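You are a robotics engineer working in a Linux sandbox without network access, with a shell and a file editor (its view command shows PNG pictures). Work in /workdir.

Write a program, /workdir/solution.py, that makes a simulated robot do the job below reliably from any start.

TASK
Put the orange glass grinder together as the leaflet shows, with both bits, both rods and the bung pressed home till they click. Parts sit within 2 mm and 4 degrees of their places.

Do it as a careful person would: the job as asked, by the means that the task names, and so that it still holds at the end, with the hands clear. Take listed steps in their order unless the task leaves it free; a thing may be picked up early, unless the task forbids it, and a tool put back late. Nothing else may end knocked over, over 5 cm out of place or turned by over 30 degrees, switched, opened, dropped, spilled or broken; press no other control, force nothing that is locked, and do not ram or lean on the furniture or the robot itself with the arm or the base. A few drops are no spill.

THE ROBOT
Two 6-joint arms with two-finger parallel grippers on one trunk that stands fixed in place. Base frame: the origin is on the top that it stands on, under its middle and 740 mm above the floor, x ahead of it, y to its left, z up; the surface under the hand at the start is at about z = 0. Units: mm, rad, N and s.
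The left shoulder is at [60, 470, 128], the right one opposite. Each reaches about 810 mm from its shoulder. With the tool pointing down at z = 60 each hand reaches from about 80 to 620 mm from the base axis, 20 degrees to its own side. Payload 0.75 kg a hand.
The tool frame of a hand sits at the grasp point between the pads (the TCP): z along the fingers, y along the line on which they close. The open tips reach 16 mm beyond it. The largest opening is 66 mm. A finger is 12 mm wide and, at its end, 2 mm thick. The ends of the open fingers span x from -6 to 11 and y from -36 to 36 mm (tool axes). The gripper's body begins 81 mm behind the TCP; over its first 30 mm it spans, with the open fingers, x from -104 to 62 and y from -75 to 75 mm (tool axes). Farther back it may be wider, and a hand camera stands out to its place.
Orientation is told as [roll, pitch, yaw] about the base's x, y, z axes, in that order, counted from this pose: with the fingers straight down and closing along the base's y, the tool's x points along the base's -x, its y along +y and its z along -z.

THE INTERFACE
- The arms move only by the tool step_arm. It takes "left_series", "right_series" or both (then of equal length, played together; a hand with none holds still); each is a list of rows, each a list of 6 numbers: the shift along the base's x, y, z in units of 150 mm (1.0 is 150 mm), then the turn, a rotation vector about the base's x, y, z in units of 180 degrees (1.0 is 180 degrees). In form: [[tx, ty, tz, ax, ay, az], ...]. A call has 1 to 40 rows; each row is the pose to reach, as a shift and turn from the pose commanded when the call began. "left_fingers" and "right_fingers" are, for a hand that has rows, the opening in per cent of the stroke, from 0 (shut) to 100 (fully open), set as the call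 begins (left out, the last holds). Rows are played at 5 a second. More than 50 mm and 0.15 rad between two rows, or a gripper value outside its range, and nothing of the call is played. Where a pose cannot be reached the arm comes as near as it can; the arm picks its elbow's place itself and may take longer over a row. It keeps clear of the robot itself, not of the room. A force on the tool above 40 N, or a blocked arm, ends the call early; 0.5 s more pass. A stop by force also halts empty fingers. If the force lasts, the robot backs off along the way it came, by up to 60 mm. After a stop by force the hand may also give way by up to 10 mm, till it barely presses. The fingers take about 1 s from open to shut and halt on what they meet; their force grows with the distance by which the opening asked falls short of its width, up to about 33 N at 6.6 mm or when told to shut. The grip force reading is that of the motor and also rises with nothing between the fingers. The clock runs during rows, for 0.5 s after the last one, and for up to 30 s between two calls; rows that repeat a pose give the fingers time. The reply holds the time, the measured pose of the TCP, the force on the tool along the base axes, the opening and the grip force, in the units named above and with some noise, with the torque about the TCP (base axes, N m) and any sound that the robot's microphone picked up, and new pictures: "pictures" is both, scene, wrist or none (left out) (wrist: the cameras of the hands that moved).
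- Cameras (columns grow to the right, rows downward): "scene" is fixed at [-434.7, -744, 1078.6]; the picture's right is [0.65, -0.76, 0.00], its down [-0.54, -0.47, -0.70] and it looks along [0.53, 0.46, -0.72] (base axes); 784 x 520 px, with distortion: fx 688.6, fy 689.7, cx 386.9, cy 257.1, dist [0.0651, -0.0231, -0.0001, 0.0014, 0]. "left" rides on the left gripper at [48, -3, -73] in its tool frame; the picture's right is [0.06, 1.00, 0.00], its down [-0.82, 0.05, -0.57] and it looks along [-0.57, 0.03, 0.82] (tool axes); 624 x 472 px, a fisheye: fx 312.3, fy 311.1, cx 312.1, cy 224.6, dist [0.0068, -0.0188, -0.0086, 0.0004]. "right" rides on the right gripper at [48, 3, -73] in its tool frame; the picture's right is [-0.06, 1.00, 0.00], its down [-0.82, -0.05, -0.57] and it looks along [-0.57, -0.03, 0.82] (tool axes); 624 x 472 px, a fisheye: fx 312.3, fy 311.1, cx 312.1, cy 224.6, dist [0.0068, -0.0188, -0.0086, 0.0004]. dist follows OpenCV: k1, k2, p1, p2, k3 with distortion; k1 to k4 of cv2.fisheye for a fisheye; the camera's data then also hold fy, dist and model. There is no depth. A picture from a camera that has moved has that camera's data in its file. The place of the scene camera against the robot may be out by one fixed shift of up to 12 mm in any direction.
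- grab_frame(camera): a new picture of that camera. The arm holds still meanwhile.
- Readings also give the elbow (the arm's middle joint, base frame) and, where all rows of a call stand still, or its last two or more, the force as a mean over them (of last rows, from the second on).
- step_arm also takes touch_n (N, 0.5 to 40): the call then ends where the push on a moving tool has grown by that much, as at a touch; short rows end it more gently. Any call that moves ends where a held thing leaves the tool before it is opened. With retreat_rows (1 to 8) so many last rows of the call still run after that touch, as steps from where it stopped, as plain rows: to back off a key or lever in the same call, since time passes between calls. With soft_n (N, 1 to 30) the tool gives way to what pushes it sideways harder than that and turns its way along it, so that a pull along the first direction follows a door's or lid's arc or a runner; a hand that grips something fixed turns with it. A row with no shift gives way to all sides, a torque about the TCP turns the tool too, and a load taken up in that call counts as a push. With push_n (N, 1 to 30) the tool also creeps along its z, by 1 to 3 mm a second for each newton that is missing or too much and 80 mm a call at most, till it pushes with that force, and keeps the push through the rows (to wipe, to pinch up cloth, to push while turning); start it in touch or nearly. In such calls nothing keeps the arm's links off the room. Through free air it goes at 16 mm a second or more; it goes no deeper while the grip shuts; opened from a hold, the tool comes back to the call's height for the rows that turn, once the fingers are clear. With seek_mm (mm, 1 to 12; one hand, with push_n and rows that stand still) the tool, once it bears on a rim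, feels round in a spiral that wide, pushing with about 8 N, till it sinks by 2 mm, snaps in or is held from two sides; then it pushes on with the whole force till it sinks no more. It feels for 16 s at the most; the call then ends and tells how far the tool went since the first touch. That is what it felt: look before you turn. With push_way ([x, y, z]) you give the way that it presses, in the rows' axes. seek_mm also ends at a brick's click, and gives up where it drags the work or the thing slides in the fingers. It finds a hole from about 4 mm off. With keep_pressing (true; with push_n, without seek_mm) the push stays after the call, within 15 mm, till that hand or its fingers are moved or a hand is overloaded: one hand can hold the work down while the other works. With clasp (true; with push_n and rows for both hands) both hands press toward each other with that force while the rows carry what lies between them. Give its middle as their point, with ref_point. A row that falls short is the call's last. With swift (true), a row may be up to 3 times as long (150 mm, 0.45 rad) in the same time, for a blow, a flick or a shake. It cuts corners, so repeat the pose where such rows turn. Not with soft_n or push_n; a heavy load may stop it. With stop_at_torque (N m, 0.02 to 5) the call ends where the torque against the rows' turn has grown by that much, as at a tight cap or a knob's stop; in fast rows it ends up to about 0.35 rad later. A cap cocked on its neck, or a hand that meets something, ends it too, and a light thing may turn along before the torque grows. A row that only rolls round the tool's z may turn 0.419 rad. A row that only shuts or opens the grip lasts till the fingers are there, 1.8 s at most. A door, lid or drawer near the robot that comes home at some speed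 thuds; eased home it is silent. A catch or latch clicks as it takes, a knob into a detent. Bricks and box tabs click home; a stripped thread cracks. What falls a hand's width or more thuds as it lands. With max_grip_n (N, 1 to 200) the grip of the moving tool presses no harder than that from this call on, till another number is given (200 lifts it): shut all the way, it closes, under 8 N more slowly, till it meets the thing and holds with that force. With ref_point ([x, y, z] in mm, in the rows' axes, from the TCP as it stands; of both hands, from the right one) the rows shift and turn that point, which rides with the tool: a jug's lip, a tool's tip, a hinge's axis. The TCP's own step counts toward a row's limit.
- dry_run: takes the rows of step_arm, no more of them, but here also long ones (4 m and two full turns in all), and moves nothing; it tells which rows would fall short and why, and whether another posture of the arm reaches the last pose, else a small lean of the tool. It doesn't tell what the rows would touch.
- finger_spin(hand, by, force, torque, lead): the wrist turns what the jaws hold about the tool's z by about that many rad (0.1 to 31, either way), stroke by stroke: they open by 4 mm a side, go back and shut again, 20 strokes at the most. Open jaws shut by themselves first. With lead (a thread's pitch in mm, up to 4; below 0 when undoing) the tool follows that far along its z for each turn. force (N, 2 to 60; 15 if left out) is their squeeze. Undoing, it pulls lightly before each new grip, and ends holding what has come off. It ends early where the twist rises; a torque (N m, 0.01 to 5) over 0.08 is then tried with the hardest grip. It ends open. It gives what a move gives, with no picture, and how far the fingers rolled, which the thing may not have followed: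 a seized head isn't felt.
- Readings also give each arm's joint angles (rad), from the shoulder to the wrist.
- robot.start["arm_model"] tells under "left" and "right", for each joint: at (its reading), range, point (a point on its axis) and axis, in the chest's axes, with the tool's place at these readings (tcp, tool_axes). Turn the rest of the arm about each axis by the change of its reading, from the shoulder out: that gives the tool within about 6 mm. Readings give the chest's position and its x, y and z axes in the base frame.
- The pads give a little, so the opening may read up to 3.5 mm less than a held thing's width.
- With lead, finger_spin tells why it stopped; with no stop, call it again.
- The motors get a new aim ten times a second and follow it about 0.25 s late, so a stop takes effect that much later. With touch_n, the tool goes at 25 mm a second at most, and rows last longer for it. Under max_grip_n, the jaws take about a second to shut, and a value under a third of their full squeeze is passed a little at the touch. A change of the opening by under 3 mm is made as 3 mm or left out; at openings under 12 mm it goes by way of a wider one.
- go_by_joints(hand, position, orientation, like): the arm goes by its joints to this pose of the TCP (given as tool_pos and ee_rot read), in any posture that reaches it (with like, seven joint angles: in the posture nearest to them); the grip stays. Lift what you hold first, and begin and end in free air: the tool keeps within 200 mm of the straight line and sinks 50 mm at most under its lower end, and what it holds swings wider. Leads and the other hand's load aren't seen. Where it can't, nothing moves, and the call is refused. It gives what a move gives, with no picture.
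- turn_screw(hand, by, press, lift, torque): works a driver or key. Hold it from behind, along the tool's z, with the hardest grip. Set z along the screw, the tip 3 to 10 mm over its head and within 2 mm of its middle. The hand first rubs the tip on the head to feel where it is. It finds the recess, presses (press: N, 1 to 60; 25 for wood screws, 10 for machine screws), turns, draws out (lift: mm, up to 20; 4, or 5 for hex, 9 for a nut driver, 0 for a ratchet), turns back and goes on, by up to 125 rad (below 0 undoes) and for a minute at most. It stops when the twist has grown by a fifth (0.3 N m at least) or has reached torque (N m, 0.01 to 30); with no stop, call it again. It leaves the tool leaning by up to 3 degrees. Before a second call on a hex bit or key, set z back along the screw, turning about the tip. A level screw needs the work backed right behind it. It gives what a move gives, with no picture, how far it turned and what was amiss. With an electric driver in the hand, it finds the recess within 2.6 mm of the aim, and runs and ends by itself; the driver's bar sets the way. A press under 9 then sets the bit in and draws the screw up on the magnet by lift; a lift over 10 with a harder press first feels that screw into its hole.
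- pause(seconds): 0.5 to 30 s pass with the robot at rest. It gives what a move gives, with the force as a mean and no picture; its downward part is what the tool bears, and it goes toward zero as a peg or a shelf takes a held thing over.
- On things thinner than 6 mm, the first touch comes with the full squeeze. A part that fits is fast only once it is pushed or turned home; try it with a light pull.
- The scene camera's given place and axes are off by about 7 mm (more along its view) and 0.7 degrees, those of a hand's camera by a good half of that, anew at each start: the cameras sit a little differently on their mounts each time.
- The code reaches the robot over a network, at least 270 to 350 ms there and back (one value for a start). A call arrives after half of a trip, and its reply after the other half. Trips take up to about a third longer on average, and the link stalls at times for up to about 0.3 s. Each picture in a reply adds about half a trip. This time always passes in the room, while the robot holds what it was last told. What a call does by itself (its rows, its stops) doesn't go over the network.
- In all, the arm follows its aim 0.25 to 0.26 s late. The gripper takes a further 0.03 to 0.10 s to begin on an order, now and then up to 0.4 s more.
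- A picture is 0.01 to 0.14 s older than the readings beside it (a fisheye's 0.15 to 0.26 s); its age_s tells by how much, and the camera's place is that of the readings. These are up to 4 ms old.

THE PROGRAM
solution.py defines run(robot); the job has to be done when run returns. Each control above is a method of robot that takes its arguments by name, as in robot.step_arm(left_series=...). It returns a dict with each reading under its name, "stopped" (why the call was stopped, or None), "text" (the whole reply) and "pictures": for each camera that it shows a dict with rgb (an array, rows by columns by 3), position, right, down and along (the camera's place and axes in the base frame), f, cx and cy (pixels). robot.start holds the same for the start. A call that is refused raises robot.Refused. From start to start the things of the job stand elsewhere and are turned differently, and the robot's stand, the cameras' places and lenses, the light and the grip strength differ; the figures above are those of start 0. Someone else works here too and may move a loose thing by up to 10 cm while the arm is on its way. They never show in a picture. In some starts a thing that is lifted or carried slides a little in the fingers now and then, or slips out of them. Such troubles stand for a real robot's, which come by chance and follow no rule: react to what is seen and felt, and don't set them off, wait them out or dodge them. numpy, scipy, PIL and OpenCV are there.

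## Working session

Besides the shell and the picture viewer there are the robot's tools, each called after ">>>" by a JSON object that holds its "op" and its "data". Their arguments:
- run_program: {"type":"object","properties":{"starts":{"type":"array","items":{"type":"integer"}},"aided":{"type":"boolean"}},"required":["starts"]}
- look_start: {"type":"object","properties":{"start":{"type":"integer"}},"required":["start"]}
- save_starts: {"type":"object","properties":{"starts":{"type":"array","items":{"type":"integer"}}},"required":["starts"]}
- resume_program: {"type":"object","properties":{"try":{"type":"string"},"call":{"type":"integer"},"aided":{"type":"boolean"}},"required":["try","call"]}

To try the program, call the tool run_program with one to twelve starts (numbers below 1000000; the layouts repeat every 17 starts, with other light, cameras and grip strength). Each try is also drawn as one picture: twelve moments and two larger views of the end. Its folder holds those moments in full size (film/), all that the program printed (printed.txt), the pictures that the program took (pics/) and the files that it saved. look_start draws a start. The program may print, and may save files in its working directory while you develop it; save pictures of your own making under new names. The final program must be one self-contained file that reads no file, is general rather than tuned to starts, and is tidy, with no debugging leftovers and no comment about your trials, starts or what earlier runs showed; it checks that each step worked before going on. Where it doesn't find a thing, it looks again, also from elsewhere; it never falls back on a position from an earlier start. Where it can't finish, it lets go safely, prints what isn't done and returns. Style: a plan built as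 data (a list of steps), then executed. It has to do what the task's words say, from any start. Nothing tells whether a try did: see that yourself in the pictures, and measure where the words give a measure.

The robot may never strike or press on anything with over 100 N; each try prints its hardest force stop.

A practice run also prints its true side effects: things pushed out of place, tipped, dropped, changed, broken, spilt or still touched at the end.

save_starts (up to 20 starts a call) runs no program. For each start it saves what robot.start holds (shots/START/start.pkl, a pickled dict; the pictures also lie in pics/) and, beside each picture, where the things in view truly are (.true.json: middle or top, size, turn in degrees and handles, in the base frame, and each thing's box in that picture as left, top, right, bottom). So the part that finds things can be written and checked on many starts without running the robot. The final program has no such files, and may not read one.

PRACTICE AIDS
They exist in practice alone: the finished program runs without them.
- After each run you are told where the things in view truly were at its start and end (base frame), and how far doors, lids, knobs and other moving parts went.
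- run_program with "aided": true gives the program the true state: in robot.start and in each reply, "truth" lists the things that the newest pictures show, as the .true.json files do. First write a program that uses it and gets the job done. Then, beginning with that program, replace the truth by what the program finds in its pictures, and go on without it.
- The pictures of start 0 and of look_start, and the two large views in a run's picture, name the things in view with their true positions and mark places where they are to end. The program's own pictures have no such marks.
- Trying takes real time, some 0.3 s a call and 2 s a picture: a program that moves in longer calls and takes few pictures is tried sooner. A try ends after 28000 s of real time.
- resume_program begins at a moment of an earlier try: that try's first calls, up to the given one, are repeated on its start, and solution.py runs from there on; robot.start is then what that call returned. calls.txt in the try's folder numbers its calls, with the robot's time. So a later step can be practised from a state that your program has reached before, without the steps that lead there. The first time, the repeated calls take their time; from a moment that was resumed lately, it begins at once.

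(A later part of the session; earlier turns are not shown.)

```bash
cd /workdir/dev; ls; wc -l p??_*.py; cat p80_job.py
```

```text
an1.py
an_end.py
an_pan.py
an_press.py
an_sw.py
an_xy.py
cl.py
col.py
core.py
cu.py
dbg1.py
dbg2.py
dbg3.py
dbg4.py
e1.py
e2.py
e3.py
e4.py
e5.py
e6.py
e_.py
ed.py
fake.py
fing.pkl
fing0.py
fing1.py
fing2.py
fing3.py
fits0.pkl
hv.py
id1.py
id2.py
id3.py
id4.py
id5.py
id6.pkl
id6.py
id7.py
jl.py
js.py
k1.py
k2.py
k3.py
k4.py
kcal.py
kcal2.py
kin.py
kobs.pkl
lib0.py
lk.py
lt.py
meas0.py
meas1.py
meas2.py
mk.sh
old17
old21
old24
old28
old29
p00_head.py
p10_shape.py
p15_parts.py
p20_picture.py
p30_hand.py
p40_arm.py
p50_belief.py
p55_view.py
p60_room.py
p70_rig.py
p75_grips.py
p80_job.py
prof.py
replay0.py
replay1.py
replay2.py
rp.py
sc.py
st.py
sv.py
t1.py
t2.py
t3.py
t_alias.py
t_all.py
t_c.py
t_case.py
t_hand.py
t_held.py
t_held2.py
t_lying.py
t_plan.py
t_rest.py
t_seat.py
t_track.py
tg.py
tr.py
view.py
x_id.py
x_id2.py
x_k.py
x_level.py
x_log.py
x_rig.py
zm.py
    72 p00_head.py
   154 p10_shape.py
   172 p15_parts.py
   266 p20_picture.py
    42 p30_hand.py
   157 p40_arm.py
   127 p50_belief.py
   253 p55_view.py
   111 p60_room.py
   273 p70_rig.py
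   101 p75_grips.py
   432 p80_job.py
  2160 total


# ------------------------------------------------------------------ the job

# A part goes onto another thing at a seat, straight down from `rise` above it. On the way it can catch at the
# heights `rims`; there it is moved round in circles as wide as `stir`. From within `short` of the seat, a loose
# part settles by itself, and one that `clicks` is pressed home.
Step = collections.namedtuple("Step", "part onto seat rise rims stir short clicks")
PLAN = [
    Step("pan", "base", (0, -15, TOP), 86, (52.5, 21.5, 6), 6, 4.5, False),
    Step("grid", "pan", (0, 0, LEDGE), 68, (33.5, 6.3), 6, 4.5, False),
    Step("bung", "grid", (36, -40, PLATE - 7), 45, (7,), 2.5, 7.5, True),
    Step("sponge", "grid", (0, 37.5, 3.6 - LEDGE), 58, (22,), 0, 11, False),
    Step("large bit", "base", (*SHAFT, TOP + 22), 66, (30.5,), 5, 13, True),
    Step("small bit", "base", (*SHAFT, TOP + 44.3), 56, (8.2,), 3, 9, True),
    Step("first rod", "base", (SOCKET_X, SOCKET_Y, TOP - 14), 70, (14,), 5, 6, True),
    Step("second rod", "base", (-SOCKET_X, SOCKET_Y, TOP - 14), 70, (14,), 5, 6, True),
    Step("shield", "base", (0, SOCKET_Y, TOP + 10), 86, (51,), 6, 11, False),
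]
STEPS = {step.part: step for step in PLAN}
ATTEMPTS = 12


def seat_of(rig, step):
    return rig.belief.where(step.onto) @ frame(step.seat)


def home_of(rig, name):
    """Where the thing belongs on the motor base, if all under it stand in the middle of their play."""
    return home_of(rig, STEPS[name].onto) @ frame(STEPS[name].seat) if name in STEPS else rig.belief.where(name)


def off_seat(rig, step):
    """How far the part is from its seat: sideways, upward, and turned from the nearest of its like turns."""
    T, kind = inverse(seat_of(rig, step)) @ rig.belief.where(step.part), KINDS[step.part]
    turned = min(np.linalg.norm(offset(T, spin)[3:]) for spin in GRIPS[step.part].turns) if kind.repeats else angle_between(T[:3, 2], EZ)
    return np.hypot(*T[:2, 3]), T[2, 3], turned / DEG


def entered(rig, step):
    """Whether the part is a push fit that stands in its place already, so that pressing is all that is left to do."""
    sideways, height, turned = off_seat(rig, step)
    if sideways > 6:
        rig.fast.discard(step.part)
    return step.part in rig.fast or step.clicks and sideways < 2 and height < 3.5 and turned < 10


def search_for(rig, names):
    """Looks for those of the things that haven't been seen yet, and tells which are still missing."""
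    unseen = {"stand" if name in ON_STAND else name for name in names} - set(rig.belief.things())
    return rig.survey(unseen) if unseen else []


def check_hold(rig, hand, name, marks):
    """Looks at the held thing and the marks, and tells whether one of the marks was seen."""
    b = rig.belief
    if rig.arms[hand].opening < GRIPS[name].narrowest:
        raise Trouble("it slipped out of the fingers")
    b.loosen(name, spread(0.15, 0.05, 0.15, 0.1, 0.2, 0.1), b.where(hand, name) @ PAD)
    seen = rig.look(hand, marks + [name]).seen
    if name not in seen or marks and marks[0] not in seen: print("      only", seen)  #D
    return any(mark in seen for mark in marks)


def take_hold(rig, name, carry, rise):
    """Comes down on the thing by sight and grips it."""
    b, hand, grips = rig.belief, carry.hand, GRIPS[name]

    def goal():
        return b.where(name) @ carry.grip

    def look():
        if name not in rig.look(hand, [name]).seen:
            raise Trouble("lost sight of it on the way down")

    rig.go(hand, b.joints_for(hand, raised(goal(), rise)), grips.opening)
    rig.close_in(hand, hand, goal, rise, 20, look)
    if not any(rig.lower(hand, hand, raised(goal(), 3), 1.5) for _ in range(2)):
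        raise Trouble("the fingers met something")
    look()
    rig.lower(hand, hand, goal(), 0.6)
    print("   grasp", np.round(rig.miss(hand, goal()), 2))  #D
    rig.hold(hand, 8, opening=0, max_grip_n=grips.force)
    if not grips.narrowest < rig.arms[hand].opening < grips.width + 2.5:
        rig.hold(hand, 6, opening=grips.opening)
        raise Trouble("the fingers missed it")
    b.hang(name, hand)
    rig.widths[hand], pad = grips.width, carry.grip @ PAD
    b.loosen(name, spread(0.3, 2, 0.3, 2, 0.7, 3), pad)
    pinch = np.diag(1 / np.square([np.inf, 0.15, np.inf, 0.4 * DEG, np.inf, 0.4 * DEG]))
    b.observe(name, hand, inverse(carry.grip), riding(pad).T @ pinch @ riding(pad))


def fetch(rig, step):
    """Takes a close look at the part and grips it with the hand that suits best."""
    b, name, hand = rig.belief, step.part, None
    for missing in search_for(rig, (name, step.onto)):
        raise Trouble(f"can't find the {missing}")
    carry = plan_carry(rig, name, seat_of(rig, step), step.rise)
    for _ in range(3):
        if hand is None or carry.hand not in (hand, None):
            hand = carry.hand or rig.nearer_hand(b.where(name)[:3, 3])
            rig.locate(hand, name, b.joints_for(hand, b.where(name) @ carry.grip) if carry.hand else None)
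            carry = plan_carry(rig, name, seat_of(rig, step), step.rise, hand)
            if carry.hand: print(name, carry.hand, round(carry.cost, 2), "tilt", round(np.degrees(np.arcsin(carry.grip[2, 0]))), "at", (carry.grip @ PAD)[:3, 3].round(), carry.stopover is not None)  #D
    if np.isinf(carry.cost):
        raise Trouble("no way to take hold of it")
    rig.park(but=carry.hand)
    take_hold(rig, name, carry, step.rise)


def pick_up(rig, step):
    """Lifts the gripped part and looks how it sits in the fingers."""
    hand = rig.holder(step.part)
    rig.lift(hand, step.rise)
    rig.belief.loosen(hand, rig.belief.BEND)
    check_hold(rig, hand, step.part, [])


def let_go(rig, hand, name, parent, rise):
    """Opens the fingers and lifts them clear."""
    b = rig.belief
    rig.hold(hand, 6, opening=GRIPS[name].opening)
    b.hang(name, parent)
    b.loosen(name, spread(0.7, 0.7, 1, 1, 1, 1))
    if parent in b.seated:
        b.loosen(parent, b.PLAY)
    rig.lift(hand, rise)


def set_down(rig, name, carry, rise):
    """Stands the held thing on the table."""
    b, hand, pose = rig.belief, carry.hand, carry.stopover @ carry.spin
    rig.go(hand, b.joints_for(hand, raised(pose, 40) @ b.where(hand, name)))
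    rig.close_in(hand, name, lambda: pose, 40, 3, lambda: check_hold(rig, hand, name, []))
    rig.lower(hand, name, raised(pose, -20))
    rig.ease(hand)
    let_go(rig, hand, name, None, rise)


class Fitting:
    """One go at getting a held part into its seat, where it is to have that spin about its own axis."""

    EIGHTHS = np.arange(9) * np.pi / 4
    CIRCLE = np.vstack([np.c_[np.cos(EIGHTHS), np.sin(EIGHTHS), 0.003 * np.sin(2 * EIGHTHS)], np.zeros((2, 3))])

    def __init__(self, rig, step, spin):
        self.rig, self.step, self.hand, self.spin = rig, step, rig.holder(step.part), spin
        self.marks = [name for name in ("base", "grid") if name == "base" or name in rig.belief.seated] + ["pan"] * (step.onto == "pan")

    def goal(self, height=0):
        return raised(seat_of(self.rig, self.step) @ self.spin, height)

    def height(self):
        return off_seat(self.rig, self.step)[1]

    def look(self):
        return check_hold(self.rig, self.hand, self.step.part, self.marks)

    def look_in_touch(self):
        """In touch, the arm may have bent, the part may have swivelled in the fingers, and a loose thing under it may have slid."""
        b, step = self.rig.belief, self.step
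        b.loosen(self.hand, b.BEND / 4)
        b.loosen(step.part, spread(0, 0, 0.3, 0, 1.5, 0), b.where(self.hand, step.part) @ PAD)
        if step.onto in b.seated:
            b.loosen(step.onto, b.PLAY)
        self.look()

    def set_upright(self):
        """A push fit whose foot has caught swivels in the fingers; taking the grip back over the foot sets it upright."""
        rig, b, part, hand = self.rig, self.rig.belief, self.step.part, self.hand
        T, grip = b.where(part), b.where(hand) @ PAD
        across = unit(np.cross(grip[:3, 1], EZ))
        lean, lever = T[:3, 2] @ across, (inverse(T) @ grip)[2, 3]
        if self.step.clicks and abs(lean) > 4.5 * DEG and lever > 3:
            way = -np.sign(lean) * across
            for count in range(14):
                rig.play(hand, rig.steps(hand, part, np.array([0.6 * way] * 2)))
                moved = (b.where(hand) @ PAD - grip)[:3, 3] @ way
                if moved > abs(lean) * lever - 0.2:
                    break
            b.pose[part] = inverse(b.where(hand)) @ frame(T[:3, 3], turn(np.cross(EZ, way) * moved / lever) @ T[:3, :3])
            self.look_in_touch()
            print("   upright", np.round((lean / DEG, lever, count, moved), 1), np.round(off_seat(rig, self.step), 1))  #D

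    def line_up(self):
        """Makes sure that the seat is still where it was, and brings the part over it."""
        rig, step, hand = self.rig, self.step, self.hand

        def above():
            return self.goal(step.rise) @ rig.belief.where(hand, step.part)

        rig.belief.shake()
        rig.go(hand, rig.vantage(hand, step.onto, above()))
        if not self.look():
            print("   mark not seen")  #D
            rig.locate(hand, "base")
        rig.go(hand, rig.belief.joints_for(hand, above()))

    def work_in(self):
        """Brings the part down from over its seat. Where it sticks on the way, it is lifted off and let down anew."""
        rig, step = self.rig, self.step
        for top in (step.rise, step.rims[0] + 28, step.rims[0] + 28):
            rig.close_in(self.hand, step.part, self.goal, top, step.rims[0] + 11, self.look)
            self.let_down()
            print("   felt", np.round(off_seat(rig, step), 1), rig.arms[self.hand].force)  #D
            rig.ease(self.hand)
            self.look_in_touch()
            sideways, height, turned = off_seat(rig, step)
            print("   seen", np.round((sideways, height, turned), 1), "CLICK" * (step.part in rig.fast))  #D
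            if step.part in rig.fast or -5 < height < step.short and sideways < 4 and turned < 8:
                return
            rig.lift(self.hand, max(10, step.rims[0] + 28 - height))
        raise Trouble("it didn't go in")

    def let_down(self):
        """Centres the part anew over each rim, and lowers it till something bears it."""
        lower = functools.partial(self.rig.lower, self.hand, self.step.part)
        for rim in self.step.rims:
            if lower(self.goal(rim + 5), 1.0):
                self.look()
                lower(self.goal(rim + 2.5), 0.45)
                print("   rim", rim, np.round(self.rig.miss(self.step.part, self.goal(rim)), 2))  #D
                lower(self.goal(rim - 4), np.inf)
            if not self.stir(rim):
                return
        lower(self.goal(-8), np.inf if self.step.onto in self.rig.belief.seated else None)

    def circle(self, radius, push, drop=0.0, middle=0.0):
        """Moves the part once round in a circle, and pushes it down so many N harder."""
        rig, part = self.rig, self.step.part
        stopped = rig.play(self.hand, rig.steps(self.hand, part, radius * self.CIRCLE + middle, drop, push))
        self.look_in_touch()
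        print("   circle", radius, push, np.round(off_seat(rig, self.step), 1), rig.arms[self.hand].force, "CLICK" * (part in rig.fast), stopped or "")  #D
        self.set_upright()
        return not stopped

    def stir(self, rim):
        """While the part rests on the rim, moves it round the seat's axis in ever wider circles. Tells whether it sank."""
        rig, step = self.rig, self.step
        self.look_in_touch()
        self.set_upright()
        for radius in (1.5, 2, 2.5, 3, 3.5, 4, 5, 6):
            middle = steering(rig.belief.where(step.part), self.goal())
            if radius > step.stir or self.height() < rim - 2 or not self.circle(radius, 1, middle=middle):
                break
        return self.height() < rim - 2

    def settle(self):
        """A flat part with one edge down may have the other on a rim; drawn toward its low side, it drops in when let go."""
        rig, part = self.rig, self.step.part
        T = rig.belief.where(part)
        if np.abs(T[2, :2]) @ KINDS[part].size[:2] > 4:
            print("   draw")  #D
            rig.play(self.hand, rig.steps(self.hand, part, np.outer(np.r_[1:6, 5, 5], unit(T[:3, 2] * (1, 1, 0)))))
            rig.ease(self.hand)

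    def press(self):
        """Pushes straight down ever harder, rocking the part a little. It goes on after the click, since
        that sets the part straight. A part that is right down has clicked, heard or not."""
        rig, step, lowest, hardest = self.rig, self.step, self.height() + 1, 0
        for count in range(11):
            (_, height, turned), fast = off_seat(rig, step), step.part in rig.fast
            force = rig.arms[self.hand].force[2]
            hardest = max(hardest, force)
            if fast and hardest > 24 and turned < 2.5 and count > 2 or not fast and height > 4 and turned > 12:
                break
            if not self.circle(1.3, 4 * (hardest < 27), np.clip(lowest - height, 0, 8)):
                break
            lowest = min(lowest, height)
        _, height, turned = off_seat(rig, step)
        if height < 1.6 and turned < 4:
            rig.fast.add(step.part)
        rig.ease(self.hand)
        if step.part not in rig.fast:
            rig.lift(self.hand, step.rims[0] + 11)
            raise Trouble("it didn't click")

    def grip_higher(self):
        """Pressing has slid the fingers down the part; they take it anew just under its top."""
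        rig, b, part, hand = self.rig, self.rig.belief, self.step.part, self.hand
        rig.hold(hand, 5, opening=GRIPS[part].width + 7)
        b.hang(part, self.step.onto)
        rig.lift(hand, max(2, KINDS[part].size[2] - 1.5 - (b.where(hand, part) @ PAD)[2, 3]))
        rig.hold(hand, 6, opening=0)
        b.hang(part, hand)
        b.loosen(part, spread(0.7, 0.7, 0.7, 0.5, 0.5, 0.5))

    def draw_to_middle(self):
        """The pan and the grid have too much play together; a part that is fast in the grid draws it to the middle."""
        rig, b, step = self.rig, self.rig.belief, self.step
        for _ in range(4):
            self.look_in_touch()
            place = home_of(rig, step.onto) @ b.where(step.part, step.onto)
            sideways, _, turned = rig.miss(step.part, place)
            print("   middle", np.round((sideways, turned, (b.where(self.hand, step.part) @ PAD)[2, 3]), 2))  #D
            if sideways < 0.45 and turned < 0.5:
                break
            for _ in range(4):
                rig.play(self.hand, rig.steps(self.hand, step.part, np.array([steering(b.where(step.part), place)] * 2)))


def sits(rig, step, hand):
    """Whether the part is seen on its seat: from where the hand is, or else from better places."""
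    b, name, used = rig.belief, step.part, []
    for limit in (1.5, 2.0, 2.6):
        if used:
            b.loosen(name, spread(1, 1, 1, 1.5, 1.5, 1.5))
            q = rig.viewpoint(hand, name, 140, used[-1], used)
            rig.go(hand, used[-1] if q is None else q, 66)
        used.append(rig.arms[hand].joints)
        seen = name in rig.look(hand, ["base", name]).seen
        sideways, height, turned = off_seat(rig, step)
        print("   after", seen, np.round(off_seat(rig, step), 2))  #D
        corner = abs(height) + np.abs(b.where(name)[2, :2]) @ KINDS[name].size[:2] / 2
        if seen and max(0.9 * sideways, 0.7 * corner, 0.75 * turned) < limit:
            return True
    return False


def leave_seated(rig, step, fitting):
    """Gets the part down the last bit of its way, lets go and checks the outcome."""
    if not step.clicks:
        fitting.settle()
    else:
        fitting.press()
        if step.onto in rig.belief.seated:
            fitting.grip_higher()
            fitting.draw_to_middle()
    let_go(rig, fitting.hand, step.part, step.onto, min(step.rise, 60))
    if not sits(rig, step, fitting.hand):
        raise Trouble("it doesn't sit right")


def back_off(rig):
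    """After trouble: notes what has left the fingers, lets go of what is fast, and lifts the hands clear."""
    b = rig.belief
    for hand, arm in rig.arms.items():
        step = STEPS.get(rig.held(hand))
        if step:
            rig.hold(hand, 3)
        if step and step.part in rig.fast:
            let_go(rig, hand, step.part, step.onto, 30)
        elif step and arm.opening < GRIPS[step.part].narrowest:
            if off_seat(rig, step)[0] < 12:
                b.place(step.part, frame(step.seat), step.onto, spread(1, 1, 3, 3, 3, 3))
            else:
                T = level(b.where(step.part), np.eye(4))
                b.place(step.part, T, None, lying(T, 30, 30))
        for _ in range(4):
            if rig.room(hand).clearance(arm.joints[None], rig.spheres(hand))[0] < 15:
                rig.lift(hand, 30)


def do_step(rig, step):
    """Gets one part to its seat, and tells whether it sits well. Where something goes wrong it tries
    anew and shuns the posture in which it did; a part that is fast is set straight twice at most."""
    name, tries, mends = step.part, 0, 0
    rig.shunned = {hand: [] for hand in HANDS}
    for attempt in range(ATTEMPTS):
        try:
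            if attempt:
                back_off(rig)
            if mends > 2:
                break
            if not rig.holder(name):
                fetch(rig, step)
                if entered(rig, step):
                    spin = level(rig.belief.where(name, step.onto), np.eye(4))[:3, :3]
                    leave_seated(rig, step, Fitting(rig, step, frame(rotation=spin)))
                    return True
                pick_up(rig, step)
                tries = 0
            carry = plan_carry(rig, name, seat_of(rig, step) if tries < 2 else None, step.rise)
            if np.isinf(carry.cost):
                raise Trouble("no way to put it down")
            if carry.stopover is not None:
                set_down(rig, name, carry, step.rise)
                continue
            fitting, tries = Fitting(rig, step, carry.spin), tries + 1
            fitting.line_up()
            fitting.work_in()
            leave_seated(rig, step, fitting)
            return True
        except Trouble as trouble:
            print(f"{name}: {trouble}")
            mends += name in rig.fast
            for hand, arm in rig.arms.items():
                if np.abs(arm.joints - PARKED).max() > 0.1:
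                    rig.shunned[hand].append(arm.joints)
    return False


def finish(rig):
    """Puts down whatever is still held, and takes the hands clear."""
    for _ in range(3):
        try:
            back_off(rig)
            for name in filter(None, map(rig.held, HANDS)):
                carry = plan_carry(rig, name, None, 50)
                if np.isfinite(carry.cost):
                    set_down(rig, name, carry, 50)
            return rig.park()
        except Trouble as trouble:
            print(f"clearing away: {trouble}")


def look_round(rig):
    """Finds what is on the table, and takes a close look at the motor base."""
    for _ in range(3):
        try:
            missing = search_for(rig, KINDS)
            if "base" not in missing:
                rig.locate(rig.nearer_hand(rig.belief.where("base")[:3, 3]), "base")
            if not missing:
                return
        except Trouble as trouble:
            print(f"looking round: {trouble}")


def run(robot):
    rig, done = Rig(robot), set()
    look_round(rig)
    for step in PLAN:
        if do_step(rig, step):
            done.add(step.part)
        elif step.part not in rig.fast or rig.holder(step.part):
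            break
        rig.belief.seat(step.part, frame(step.seat), step.onto)
    finish(rig)
    missing = [step.part for step in PLAN if step.part not in done]
    print("not done: " + ", ".join(missing) if missing else "the grinder is put together")
```

```bash
cd /workdir/dev; cat p75_grips.py
```

```text
# ------------------------------------------------------------------ choosing how to take hold

class Grips:
    """The ways to hold a thing, as tool poses in its axes: one row for each way, one column for
    each turn of the thing that leaves it looking the same."""

    def __init__(self, kind, width, spots, headings, best_tilt=0, force=200):
        self.width, self.force, self.opening = width, force, min(width + 15, 66)
        self.turns = np.array([frame(rotation=turn(EZ * a)) for a in np.linspace(0, 2 * np.pi, kind.repeats or 24, endpoint=False)])
        ways = list(itertools.product(spots, headings, [*np.arange(-60, 61, 7.5), -75, 75, -90, 90, -135, 135]))
        self.tools = np.array([self.turns @ frame(spot[:3], turn(EZ * heading * DEG) @ turn(EY * tilt * DEG) @ DOWN) @ inverse(PAD)
                               for spot, heading, tilt in ways])
        self.cost = np.array([spot[3] + 0.8 * ((tilt - best_tilt) / 45) ** 2 + 0.02 * bool(best_tilt) * max(0, tilt + 8) for spot, _, tilt in ways])
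        self.narrowest = max(width - 5, 0.4 * width)


# Spots are x, y, z and how much worse they hold than the best one. A tilt below zero shows the camera a thing's side.
GRIPS = {
    "pan": Grips(KINDS["pan"], 2.75, [(0, 66.5, 14, 0), (0, -66.5, 14, 0)], (0, 180)),
    "grid": Grips(KINDS["grid"], 3.2, [(61.2, 0, 14, 0), (-61.2, 0, 14, 0)], (90, 270)),
    "bung": Grips(KINDS["bung"], 22, [(0, 0, 14.5, 0), (0, 0, 16.5, 0.3), (0, 0, 10, 2)], (0,), -10, force=18),
    "sponge": Grips(KINDS["sponge"], 26, [(0, 0, 36, 0)], (90,), force=10),
    "large bit": Grips(KINDS["large bit"], 19, [(0, 0, 13, 0), (0, 0, 16, 0.1)], (0,), -10),
    "small bit": Grips(KINDS["small bit"], 14, [(0, 0, 7.5, 0), (0, 0, 9.5, 0.2)], (0,), -10),
    "first rod": Grips(ROD, 10, [(0, 0, 33, 0), (0, 0, 48, 0.3), (0, 0, 64, 0.6)], (0,), -20),
    "shield": Grips(KINDS["shield"], 5, [(0, 0, 93, 0), (25, 0, 93, 0.3), (-25, 0, 93, 0.3)], (0,)),
}
GRIPS["second rod"] = GRIPS["first rod"]


def grip_costs(rig, hand, name, pose, tools, rise):
    """For each of these ways to hold the thing at that pose and to rise from there: its cost and its best turn."""
    b, grips, tools = rig.belief, GRIPS[name], pose @ tools
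    low, high = b.joints_for(hand, tools), b.joints_for(hand, raised(tools, rise))
    cost = np.maximum(strain(low), strain(high)) + np.where(np.abs(high - low).max(-1) < 1.0, 0, np.inf)
    for q in rig.shunned[hand]:
        cost += 0.1 + 0.4 * np.exp(-4 * np.sum((low - q) ** 2, -1))
    able = np.isfinite(cost) & (tools[..., 2, 2] < -0.4)
    cost[~able] = np.inf
    if able.any():
        spheres, room = hand_spheres(grips.opening), rig.room(hand, [name], [(KINDS[name].shape, pose)], alone=True)
        stages = [low[able] + share * (high - low)[able] for share in (0, 0.15, 0.5)]
        near, far = (np.min([room.clearance(q, spheres[part]) for q in stages], 0) for part in (spheres[:, 2] > -10, spheres[:, 2] <= -10))
        near = np.minimum(near, rig.room(hand, [name], alone=True).clearance(low[able], pad_edges(grips.width)))
        cost[able] += 0.1 * np.maximum(0, 3.5 - near) ** 2 + 0.04 * np.maximum(0, 5 - far) ** 2 + 3 * np.maximum(0, 0.5 - np.minimum(near, far))
        cost[able] += np.where(np.minimum(near, far) > -3, 0, np.inf)
    return cost.min(1), cost.argmin(1)


# A hand holds a thing with that grip and takes it to a stopover on the table or, if there is none, to its seat;
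# there it has that spin about its own axis.
Carry = collections.namedtuple("Carry", "cost hand grip spin stopover")


def best_carry(rig, name, start, goal, rise, stopover=False, favoured=None):
    """The best carry from one pose to another; with no start, that of the hand which holds the thing now."""
    grips, carries = GRIPS[name], []
    for hand in [rig.holder(name)] if start is None else HANDS:
        if start is None:
            tools, costs, first = (grips.turns @ rig.belief.where(hand, name))[None], 0, [0]
        else:
            costs, first = grip_costs(rig, hand, name, start, grips.tools, rise)
            able = np.isfinite(costs)
            tools, costs, first = grips.tools[able], (costs + grips.cost - 0.3 * (hand == favoured))[able], first[able]
        if len(tools):
            more, last = grip_costs(rig, hand, name, goal, tools, rise)
            way = np.argmin(costs + more)
            grip = tools[way, first[way]]
            carries.append(Carry((costs + more)[way], hand, grip, tools[way, last[way]] @ inverse(grip), goal if stopover else None))
    return min(carries, key=lambda carry: carry.cost, default=Carry(np.inf, *[None] * 4))


def stopovers(rig, name):
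    """Poses in which the thing could be set down on free spots of the table, upright or on its side."""
    kind, chosen = KINDS[name], []
    spots = np.array(list(itertools.product(range(80, 461, 20), range(-400, 401, 20), [10.0])))
    free = np.min([shape.distance(apply(back, spots)) for shape, back, *_ in rig.room("left", [name]).things], 0)
    free -= np.linalg.norm(kind.size[:2]) / 2
    for i in np.argsort(np.hypot(spots[:, 0] - 200, spots[:, 1]) - 3 * np.minimum(free, 70)):
        if free[i] > 20 and len(chosen) < 5 and all(np.linalg.norm(spots[i] - spot) > 110 for spot in chosen):
            chosen.append(spots[i])
    rests = [kind.rests[0]]
    if rig.belief.where(name)[2, 2] < 0.3:
        rests.append(min(kind.rests, key=lambda rest: abs(rest[2, 2])))
    for rest, spot in itertools.product(rests, chosen):
        for yaw in np.arange(0, 360, 45) if rest[2, 2] < 0.9 else np.arange(0, 360 / kind.repeats, 30) if kind.repeats else [0]:
            yield frame(spot * (1, 1, 0), turn(EZ * yaw * DEG)) @ rest


def plan_carry(rig, name, seat, rise, favoured=None):
    """How to get the thing to its seat: with one grip if that goes well, or else by way of the table.
    With no seat, it is to be set down. The cost is infinite where there is no way."""
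    start = None if rig.holder(name) else rig.belief.where(name)
    best = Carry(np.inf, *[None] * 4) if seat is None else best_carry(rig, name, start, seat, rise, False, favoured)
    for pose in stopovers(rig, name) if best.cost > (5 if start is None else 3.5) else ():
        first = best_carry(rig, name, start, raised(pose, 10 * (start is None)), rise, True, favoured)
        if first.cost + 1.5 < best.cost:
            onward = 0 if seat is None else min(20, best_carry(rig, name, pose, seat, rise).cost)
            best = min(best, first._replace(cost=first.cost + 1.5 + onward), key=lambda carry: carry.cost)
    return best
```

```bash
cd /workdir/dev; cat p00_head.py p15_parts.py p30_hand.py p50_belief.py
```

```text
import collections
import functools
import itertools
import re

import cv2
import numpy as np
from scipy.ndimage import gaussian_filter1d
from scipy.spatial.transform import Rotation

DEG = np.pi / 180
EX, EY, EZ = np.eye(3)
HANDS = ("left", "right")


# ------------------------------------------------------------------ geometry

def turn(vector):
    """Rotation matrix of a rotation vector."""
    return cv2.Rodrigues(np.asarray(vector, float))[0]


def frame(position=(0, 0, 0), rotation=None):
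    T = np.eye(4)
    T[:3, 3] = position
    if rotation is not None:
        T[:3, :3] = rotation
    return T


def inverse(T):
    return frame(-T[:3, :3].T @ T[:3, 3], T[:3, :3].T)


def apply(T, points):
    return np.asarray(points, float) @ T[:3, :3].T + T[:3, 3]


def nudge(T, d):
    """T shifted by d[:3] and turned by d[3:], both in its own axes."""
    return T @ frame(d[:3], turn(d[3:]))


def offset(A, B):
    """The d for which nudge(A, d) is B."""
    T = inverse(A) @ B
    return np.r_[T[:3, 3], Rotation.from_matrix(T[:3, :3]).as_rotvec()]


def skew(v):
    return np.array([[0, -v[2], v[1]], [v[2], 0, -v[0]], [-v[1], v[0], 0.0]])


def riding(T):
    """Matrix that turns a nudge of a frame into the nudge of a frame riding on it at T."""
    R = T[:3, :3].T
    return np.block([[R, -R @ skew(T[:3, 3])], [np.zeros((3, 3)), R]])


def unit(v):
    v = np.asarray(v, float)
    return v / np.maximum(np.linalg.norm(v, axis=-1, keepdims=True), 1e-12)


def angle_between(a, b):
    return float(np.arccos(np.clip(unit(a) @ unit(b), -1, 1)))


def spread(*sigmas):
    """Covariance of a pose from three sigmas in mm and three in degrees."""
    return np.diag(np.square(np.array(sigmas) * [1, 1, 1, DEG, DEG, DEG]))



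# ------------------------------------------------------------------ the things of the job

TOP, STAND_TOP = 72.0, 18.0  # heights of the motor base's top and of the stand
LEDGE, PLATE = 19.0, 6.6  # height of the pan's ledges, thickness of the grid
SHAFT, SOCKET_X, SOCKET_Y = (0, 5), 60, 78


def base_shape():
    s = Shape(4.0)
    s.box((-84.7, 84.7), (-94.8, 94.8), (5, TOP), "orange", foot=0.3)
    for k in (1, -1):
        s.box((k * 69, k * 75.8), (-30, 0), (TOP, TOP + 5.9), "orange", foot=0.5)
        s.box((-15, 15), (k * 69 - 15, k * 75.8 - 15), (TOP, TOP + 5.9), "orange", foot=0.5)
        s.hole(k * SOCKET_X, SOCKET_Y, 5.65, TOP)
    s.post(*SHAFT, 5.95, (TOP, TOP + 21.5), "steel", foot=0.5)
    s.post(*SHAFT, 4, (TOP, TOP + 52.5), "steel", trust=0.3, side=1)
    return s


def pan_shape():
    s = Shape(3.0)
    s.box((-67.9, 67.9), (-67.9, 67.9), (0, 3.6), "black", trust=0, foot=0.3)
    for k in (1, -1):
        s.box((k * 65.15, k * 67.9), (-67.9, 67.9), (0, 25.3), "black")
        s.box((-67.9, 67.9), (k * 65.15, k * 67.9), (0, 25.3), "black")
        s.box((k * 59.3, k * 65.15), (-65.15, 65.15), (3.6, LEDGE - 0.5), "black", foot=0.5)
        s.line((-65, k * 65.15, 3.6), (65, k * 65.15, 3.6), 0.5)
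    s.post(0, 20, 9.4, (3.6, 16), "black", foot=0.5)
    s.hole(0, 20, 7.1, 16)
    return s


def grid_shape():
    s = Shape(3.0)
    s.box((-64.2, 64.2), (-64.2, 9.4), (0, PLATE), "white", foot=0.3)
    s.box((-64.2, 64.2), (44.6, 64.2), (0, PLATE), "white", foot=0.3)
    for k in (1, -1):
        s.box((k * 10.6, k * 64.2), (9.4, 30.4), (0, PLATE), "white", foot=0.3)
        s.box((k * 13.6, k * 64.2), (30.4, 44.6), (0, PLATE), "white", foot=0.3)
        s.box((k * 59.6, k * 62.8), (-44.8, 44.8), (PLATE, 22.5), "white")
    s.hole(36, -40, 5.95, PLATE)
    s.period = 9
    for i, j in itertools.product(range(-6, 7), repeat=2):
        if not (abs(i) <= 1 <= j <= 5 or abs(i) == 2 and 3 <= j <= 5 or 3 <= i <= 5 and -5 <= j <= -4):
            s.spot(s.period * i, s.period * j, PLATE + 0.18, 2.95, 0.5)
    return s


def sponge_shape():
    s = Shape(1.5)
    s.box((-12, 12), (-5.2, 5.2), (0, 46), "yellow", trust=0.5, foot=0.5)
    s.box((-13, 13), (-6.5, 6.5), (1.5, 44.5), "yellow", foot=1)
    return s


def bung_shape():
    s = Shape(1.5)
    s.post(0, 0, 4.2, (0, 1.2), "red", trust=0, foot=0.3)
    s.post(0, 0, 5.4, (1.2, 7), "red", trust=0, foot=0.5, side=0.5)
    s.post(0, 0, 11, (7, 17.4), "red", foot=1)
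    s.post(0, 0, 9.7, (17.4, 19), "red", trust=0.5, side=0)
    return s


def large_bit_shape():
    s = Shape(1.5)
    s.post(0, 0, 9.45, (0, 2), "olive", trust=0.3, foot=1, side=1)
    s.post(0, 0, 9.45, (2, 16.8), "grit")
    s.post(0, 0, 9.45, (16.8, 21.98), "olive", trust=0, side=1)
    s.hole(0, 0, 9.45, 21.98, "brass")
    s.hole(0, 0, 4.3, 22)
    return s


def small_bit_shape():
    s = Shape(1.5)
    s.post(0, 0, 7.05, (0, 14), "olive", trust=0, foot=1, side=1)
    s.hole(0, 0, 7.05, 14, "brass")
    s.post(0, 0, 2.9, (15.9, 28.6), "grit", foot=0.5)
    return s


def rod_shape():
    s = Shape(1.5)
    s.post(0, 0, 5, (1.5, 14), "steel", trust=0, foot=0.3, side=1)
    s.post(0, 0, 3.5, (0, 1.5), "steel", trust=0, foot=0.3)
    s.post(0, 0, 7.95, (14, 24), "black", foot=1)
    s.post(0, 0, 4.97, (24, 71.5), "steel", trust=0, foot=0.5, side=1)
    s.post(0, 0, 3.3, (71.5, 75), "steel", trust=0.5, side=0)
    return s


def shield_shape():
    s = Shape(2.0)
    for k in (1, -1):
        s.post(k * SOCKET_X, 0, 8.8, (0, 32), "black", foot=1)
        s.hole(k * SOCKET_X, 0, 5.6, 32, trust=0.3)
    s.box((-51.9, 51.9), (-2.5, 2.5), (95, 102), "black", foot=1)
    s.panes.append(np.array([-52, -2, 0, 52, 2, 96]))
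    return s


def stand_shape():
    s = Shape(3.0)
    s.box((-169.6, 169.6), (-29.8, 29.8), (0, STAND_TOP - 0.4), "wood", foot=0.3)
    for x in (40, 90, 140):
        s.hole(x, 0, 5.9, STAND_TOP - 0.3)
    for x in (-140, -20):
        s.post(x, 0, 4.5, (STAND_TOP, 32), "wood", trust=0.3)
    return s


def leaflet_shape():
    """The sheet and its prop, in the axes of the leaning sheet."""
    s = Shape(8.0)
    s.box((-210, 210), (-0.5, 0), (0, 297), "white", trust=0)
    s.line((-210, -0.5, 0), (210, -0.5, 0))
    for x in (-210, 210):
        s.line((x, -0.5, 0), (x, -0.5, 110))
    s.box((71.5, 132), (-0.6, -0.5), (10.5, 77.5), "orange", trust=1, foot=1)
    s.box((78, 126), (-0.7, -0.6), (14, 62), "grey", trust=0)
    s.panes.append(np.array([-210, 0, -90, 210, 170, 297]))
    return s


def fixed_shape():
    """The robot's mast and the feet of its arms."""
    s = Shape(50)
    s.post(0, 0, 60, (0, 70), "black", trust=0)
    s.post(0, 0, 40, (0, 1000), "black", trust=0)
    for side in (1, -1):
        s.post(60, side * 470, 115, (0, 30), "black", trust=0)
        s.post(60, side * 470, 86, (0, 190), "black", trust=0)
    return s


def resting(shape, axis, angle):
    """The pose in which the shape lies on a level top when tipped by that many degrees."""
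    R = turn(axis * angle * DEG)
    return frame((0, 0, -min(shape.points @ R[2])), R)


class Kind:
    """What is known of a thing: its shape, its telling colours, how often it repeats round its
    axis (0 if round), and the ways in which it can lie besides standing upright."""

    def __init__(self, shape, colours, repeats, tipped=(), upright=np.eye(4)):
        self.shape, self.colours, self.repeats = shape, colours, repeats
        self.rests = [upright] + [resting(shape, axis, angle) for axis, angle in tipped]
        self.middle, self.size = np.mean(shape.bounds, 0), np.ptp(shape.bounds, axis=0)


YELLOWS = ["yellow", "brass", "olive"]
ROD = Kind(rod_shape(), ["steel", "black"], 0, [(EX, 93.5)])
KINDS = {
    "base": Kind(base_shape(), ["orange"], 1),
    "stand": Kind(stand_shape(), ["wood"], 1),
    "pan": Kind(pan_shape(), ["black"], 1),
    "grid": Kind(grid_shape(), ["white"], 1),
    "leaflet": Kind(leaflet_shape(), ["white"], 1, upright=frame((0, 0, 10), turn(-31 * DEG * EX))),
    "shield": Kind(shield_shape(), ["black"], 2, [(EX, 94)]),
    "sponge": Kind(sponge_shape(), YELLOWS, 2, [(EX, 90), (EY, 90)]),
    "large bit": Kind(large_bit_shape(), YELLOWS, 0, [(EX, 90), (EX, 180)]),
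    "small bit": Kind(small_bit_shape(), YELLOWS, 0, [(EX, 90)]),
    "bung": Kind(bung_shape(), ["red"], 0, [(EX, 46), (EX, 90), (EX, 180)]),
    "first rod": ROD,
    "second rod": ROD,
}
ON_STAND = {"first rod": (90, 0, 4), "second rod": (40, 0, 4), "shield": (-80, 0, STAND_TOP)}
FIXED = fixed_shape()

# ------------------------------------------------------------------ the hand as its camera sees it

PAD = frame((2.5, 0, 11))  # the spot between the pads that takes hold of a thing, in the tool
# Corners of a finger in tool axes, y counted from the pad: tip (two), back, far edge, knuckle, root.
TIP_NEAR, TIP_FAR, BACK, FAR = (8.04, 0.24, 17.05), (-2.0, -0.2, 15.86), (15.86, 20.33, -25), (-25.55, 6.46, -48)
KNUCKLE = [(17.5, 26, -35), (28, 24, -48), (25.5, 27, -55), (17, 30, -73), (10, 30, -90), (-35, 6, -85), (-29, 7, -56)]


def finger_points(corners, side, opening):
    return (np.array(corners, float) + [0, opening / 2, 0]) * [1, side, 1]


def finger_shape(opening):
    shape = Shape(1.0)
    for side in (1, -1):
        for a, b, start, end, n, inward in ((TIP_NEAR, TIP_FAR, 0.2, 0.8, 5, side * EY), (TIP_NEAR, BACK, 0.08, 0.8, 30, -EX),
                                            (TIP_FAR, FAR, 0.04, 0.85, 40, side * EY)):
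            a, b = finger_points([a, b], side, opening)
            shape.edge(a + np.outer(np.linspace(start, end, n), b - a), unit(b - a), 1.0, inward)
    return shape


def camera_mount(pictures, side, opening):
    """Where the camera truly sits on the tool, from where its pictures show the fingers."""
    axes = [[0.06 * side, -0.8167, -0.574], [0.9982, 0.049 * side, 0.0344 * side], [0, -0.575, 0.8181]]
    drawn = frame((47.6, -3 * side, -73.1), Rotation.from_matrix(axes).as_matrix())
    fits = [Fit(picture, finger_shape(opening), inverse(drawn), spread(3, 3, 5, 0.25, 0.25, 0.25), seed=seed)
            for picture in pictures for seed in range(3)]
    return inverse(max(fits, key=lambda fit: fit.score).pose)


def mask_fingers(picture, mount, opening):
    """Takes the fingers and the gripper's body out of the picture's clear area."""
    covered = np.zeros_like(picture.clear)
    for side in (1, -1):
        corners = finger_points([FAR, TIP_FAR, TIP_NEAR, BACK] + KNUCKLE + [FAR], side, opening)
        path = np.concatenate([np.linspace(a, b, 8) for a, b in zip(corners, corners[1:])])
        cv2.fillPoly(covered, [np.rint(picture.project(apply(inverse(mount), path))).astype(np.int32)], 1)
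    covered[425:] = 1
    picture.clear[cv2.dilate(covered, cv2.getStructuringElement(cv2.MORPH_ELLIPSE, (7, 7))) > 0] = 0



# ------------------------------------------------------------------ where things are

class Belief:
    """A tree of frames with one joint covariance (a Kalman filter): arms, cameras and things.

    An arm's true tool is its foot, then its joints with their fixed errors, then a small bend
    that changes with posture.
    """

    BEND, PLAY = spread(0.8, 0.8, 0.8, 0.2, 0.2, 0.2), spread(0.55, 0.55, 0.15, 0.1, 0.1, 0.5)

    def __init__(self, arms):
        self.pose, self.parent, self.slot, self.P = {}, {}, {}, np.zeros((0, 0))
        self.errors, self.joints, self.seated, self.scores = {}, {}, {}, {}
        for arm in arms:
            self.errors[arm.name + " joints"], self.joints[arm.name + " joints"] = np.zeros(6), arm.joints
            self.place(arm.name + " foot", arm.shoulder, None, spread(2, 2, 2, 0.4, 0.4, 0.4))
            self.place(arm.name + " joints", np.eye(4), arm.name + " foot", np.diag(np.square(np.array([1.2, 0.7, 0.7, 3, 1.8, 2]) * DEG)))
            self.place(arm.name, np.eye(4), arm.name + " joints", self.BEND)

    def place(self, name, pose, parent, covariance):
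        """Puts a frame at a pose on its parent and forgets what was known of it."""
        if name not in self.slot:
            self.slot[name] = slice(len(self.P), len(self.P) + 6)
            self.P = np.pad(self.P, (0, 6))
        s = self.slot[name]
        self.pose[name], self.parent[name] = pose, parent
        self.P[s], self.P[:, s] = 0, 0
        self.P[s, s] = covariance

    def seat(self, name, pose, parent):
        self.seated[name], self.parent[name] = pose, parent
        self.shake()

    def shake(self):
        """Seated parts may have shifted, but only within the play of their seats."""
        for name, seat in self.seated.items():
            self.place(name, seat, self.parent[name], self.PLAY)

    def things(self):
        return [name for name in KINDS if name in self.pose]

    def riders(self, name):
        """The things that stand on this one, or on those."""
        direct = [rider for rider in self.things() if self.parent[rider] == name]
        return direct + [rider for under in direct for rider in self.riders(under)]

    def loosen(self, name, covariance, axes=None):
        """Allows for an unseen move; the covariance is in the axes of that pose in the frame."""
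        A = np.eye(6) if axes is None else riding(inverse(axes))
        self.P[self.slot[name], self.slot[name]] += A @ covariance @ A.T

    def track(self, arm):
        """Takes over the arm's joint readings."""
        key, s = arm.name + " joints", self.slot[arm.name]
        keep = np.exp(-np.linalg.norm(arm.joints - self.joints[key]) / 1.5)
        self.joints[key] = arm.joints
        self.pose[arm.name] = nudge(np.eye(4), keep * offset(np.eye(4), self.pose[arm.name]))
        self.P[s] *= keep
        self.P[:, s] *= keep
        self.P[s, s] += (1.01 - keep ** 2) * self.BEND

    def chain(self, name):
        if name is None:
            return np.eye(4), np.zeros((6, len(self.P)))
        T, J = self.chain(self.parent[name])
        step, own = self.pose[name], np.eye(6)
        if name in self.errors:
            q = self.joints[name] + self.errors[name]
            step, own = forward(q), jacobian(q)
        J = riding(step) @ J
        J[:, self.slot[name]] += own
        return T @ step, J

    def relation(self, name, seen_from):
        (A, JA), (B, JB) = self.chain(seen_from), self.chain(name)
        T = inverse(A) @ B
        return T, JB - riding(T) @ JA

    def where(self, name, seen_from=None):
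        return self.relation(name, seen_from)[0]

    def doubt(self, name, seen_from=None):
        H = self.relation(name, seen_from)[1]
        return H @ self.P @ H.T

    def hang(self, name, parent):
        """From now on the frame rides on another parent."""
        T, H = self.relation(name, parent)
        F = np.eye(len(self.P))
        F[self.slot[name]] = H
        self.pose[name], self.parent[name], self.scores[name], self.P = T, parent, 0, F @ self.P @ F.T

    def observe(self, name, seen_from, pose, info, pull=np.zeros(6), blur=np.zeros((6, 6))):
        """Takes in a measured pose with its normal equations; blur is an error that they leave out."""
        done = np.zeros(len(self.P))
        for _ in range(2):
            T, H = self.relation(name, seen_from)
            gain = self.P @ H.T @ np.linalg.inv(np.eye(6) + info @ (H @ self.P @ H.T + blur))
            change = gain @ (info @ (offset(T, pose) + H @ done) + pull) - done
            done += change
            for key, s in self.slot.items():
                if key in self.errors:
                    self.errors[key] = self.errors[key] + change[s]
                else:
                    self.pose[key] = nudge(self.pose[key], change[s])
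        self.P -= gain @ info @ H @ self.P
        self.P = (self.P + self.P.T) / 2

    def surprise(self, name, seen_from, pose, info, pull, blur):
        """Chi-square of such a measurement against what is believed."""
        T, H = self.relation(name, seen_from)
        noise = np.linalg.inv(info + np.linalg.inv(spread(50, 50, 50, 60, 60, 60)))
        miss = offset(T, pose) + noise @ pull
        return float(miss @ np.linalg.solve(H @ self.P @ H.T + blur + noise, miss))

    def joints_for(self, hand, tools):
        """The joint readings that put the true tool at these poses."""
        return backward(inverse(self.pose[hand + " foot"]) @ tools @ inverse(self.pose[hand])) - self.errors[hand + " joints"]

    def links_at(self, hand, q):
        """The true elbow, wrist and tool for joint readings."""
        foot = self.pose[hand + " foot"]
        elbow, wrist, T = links(q + self.errors[hand + " joints"])
        return apply(foot, elbow), apply(foot, wrist), foot @ T @ self.pose[hand]
```

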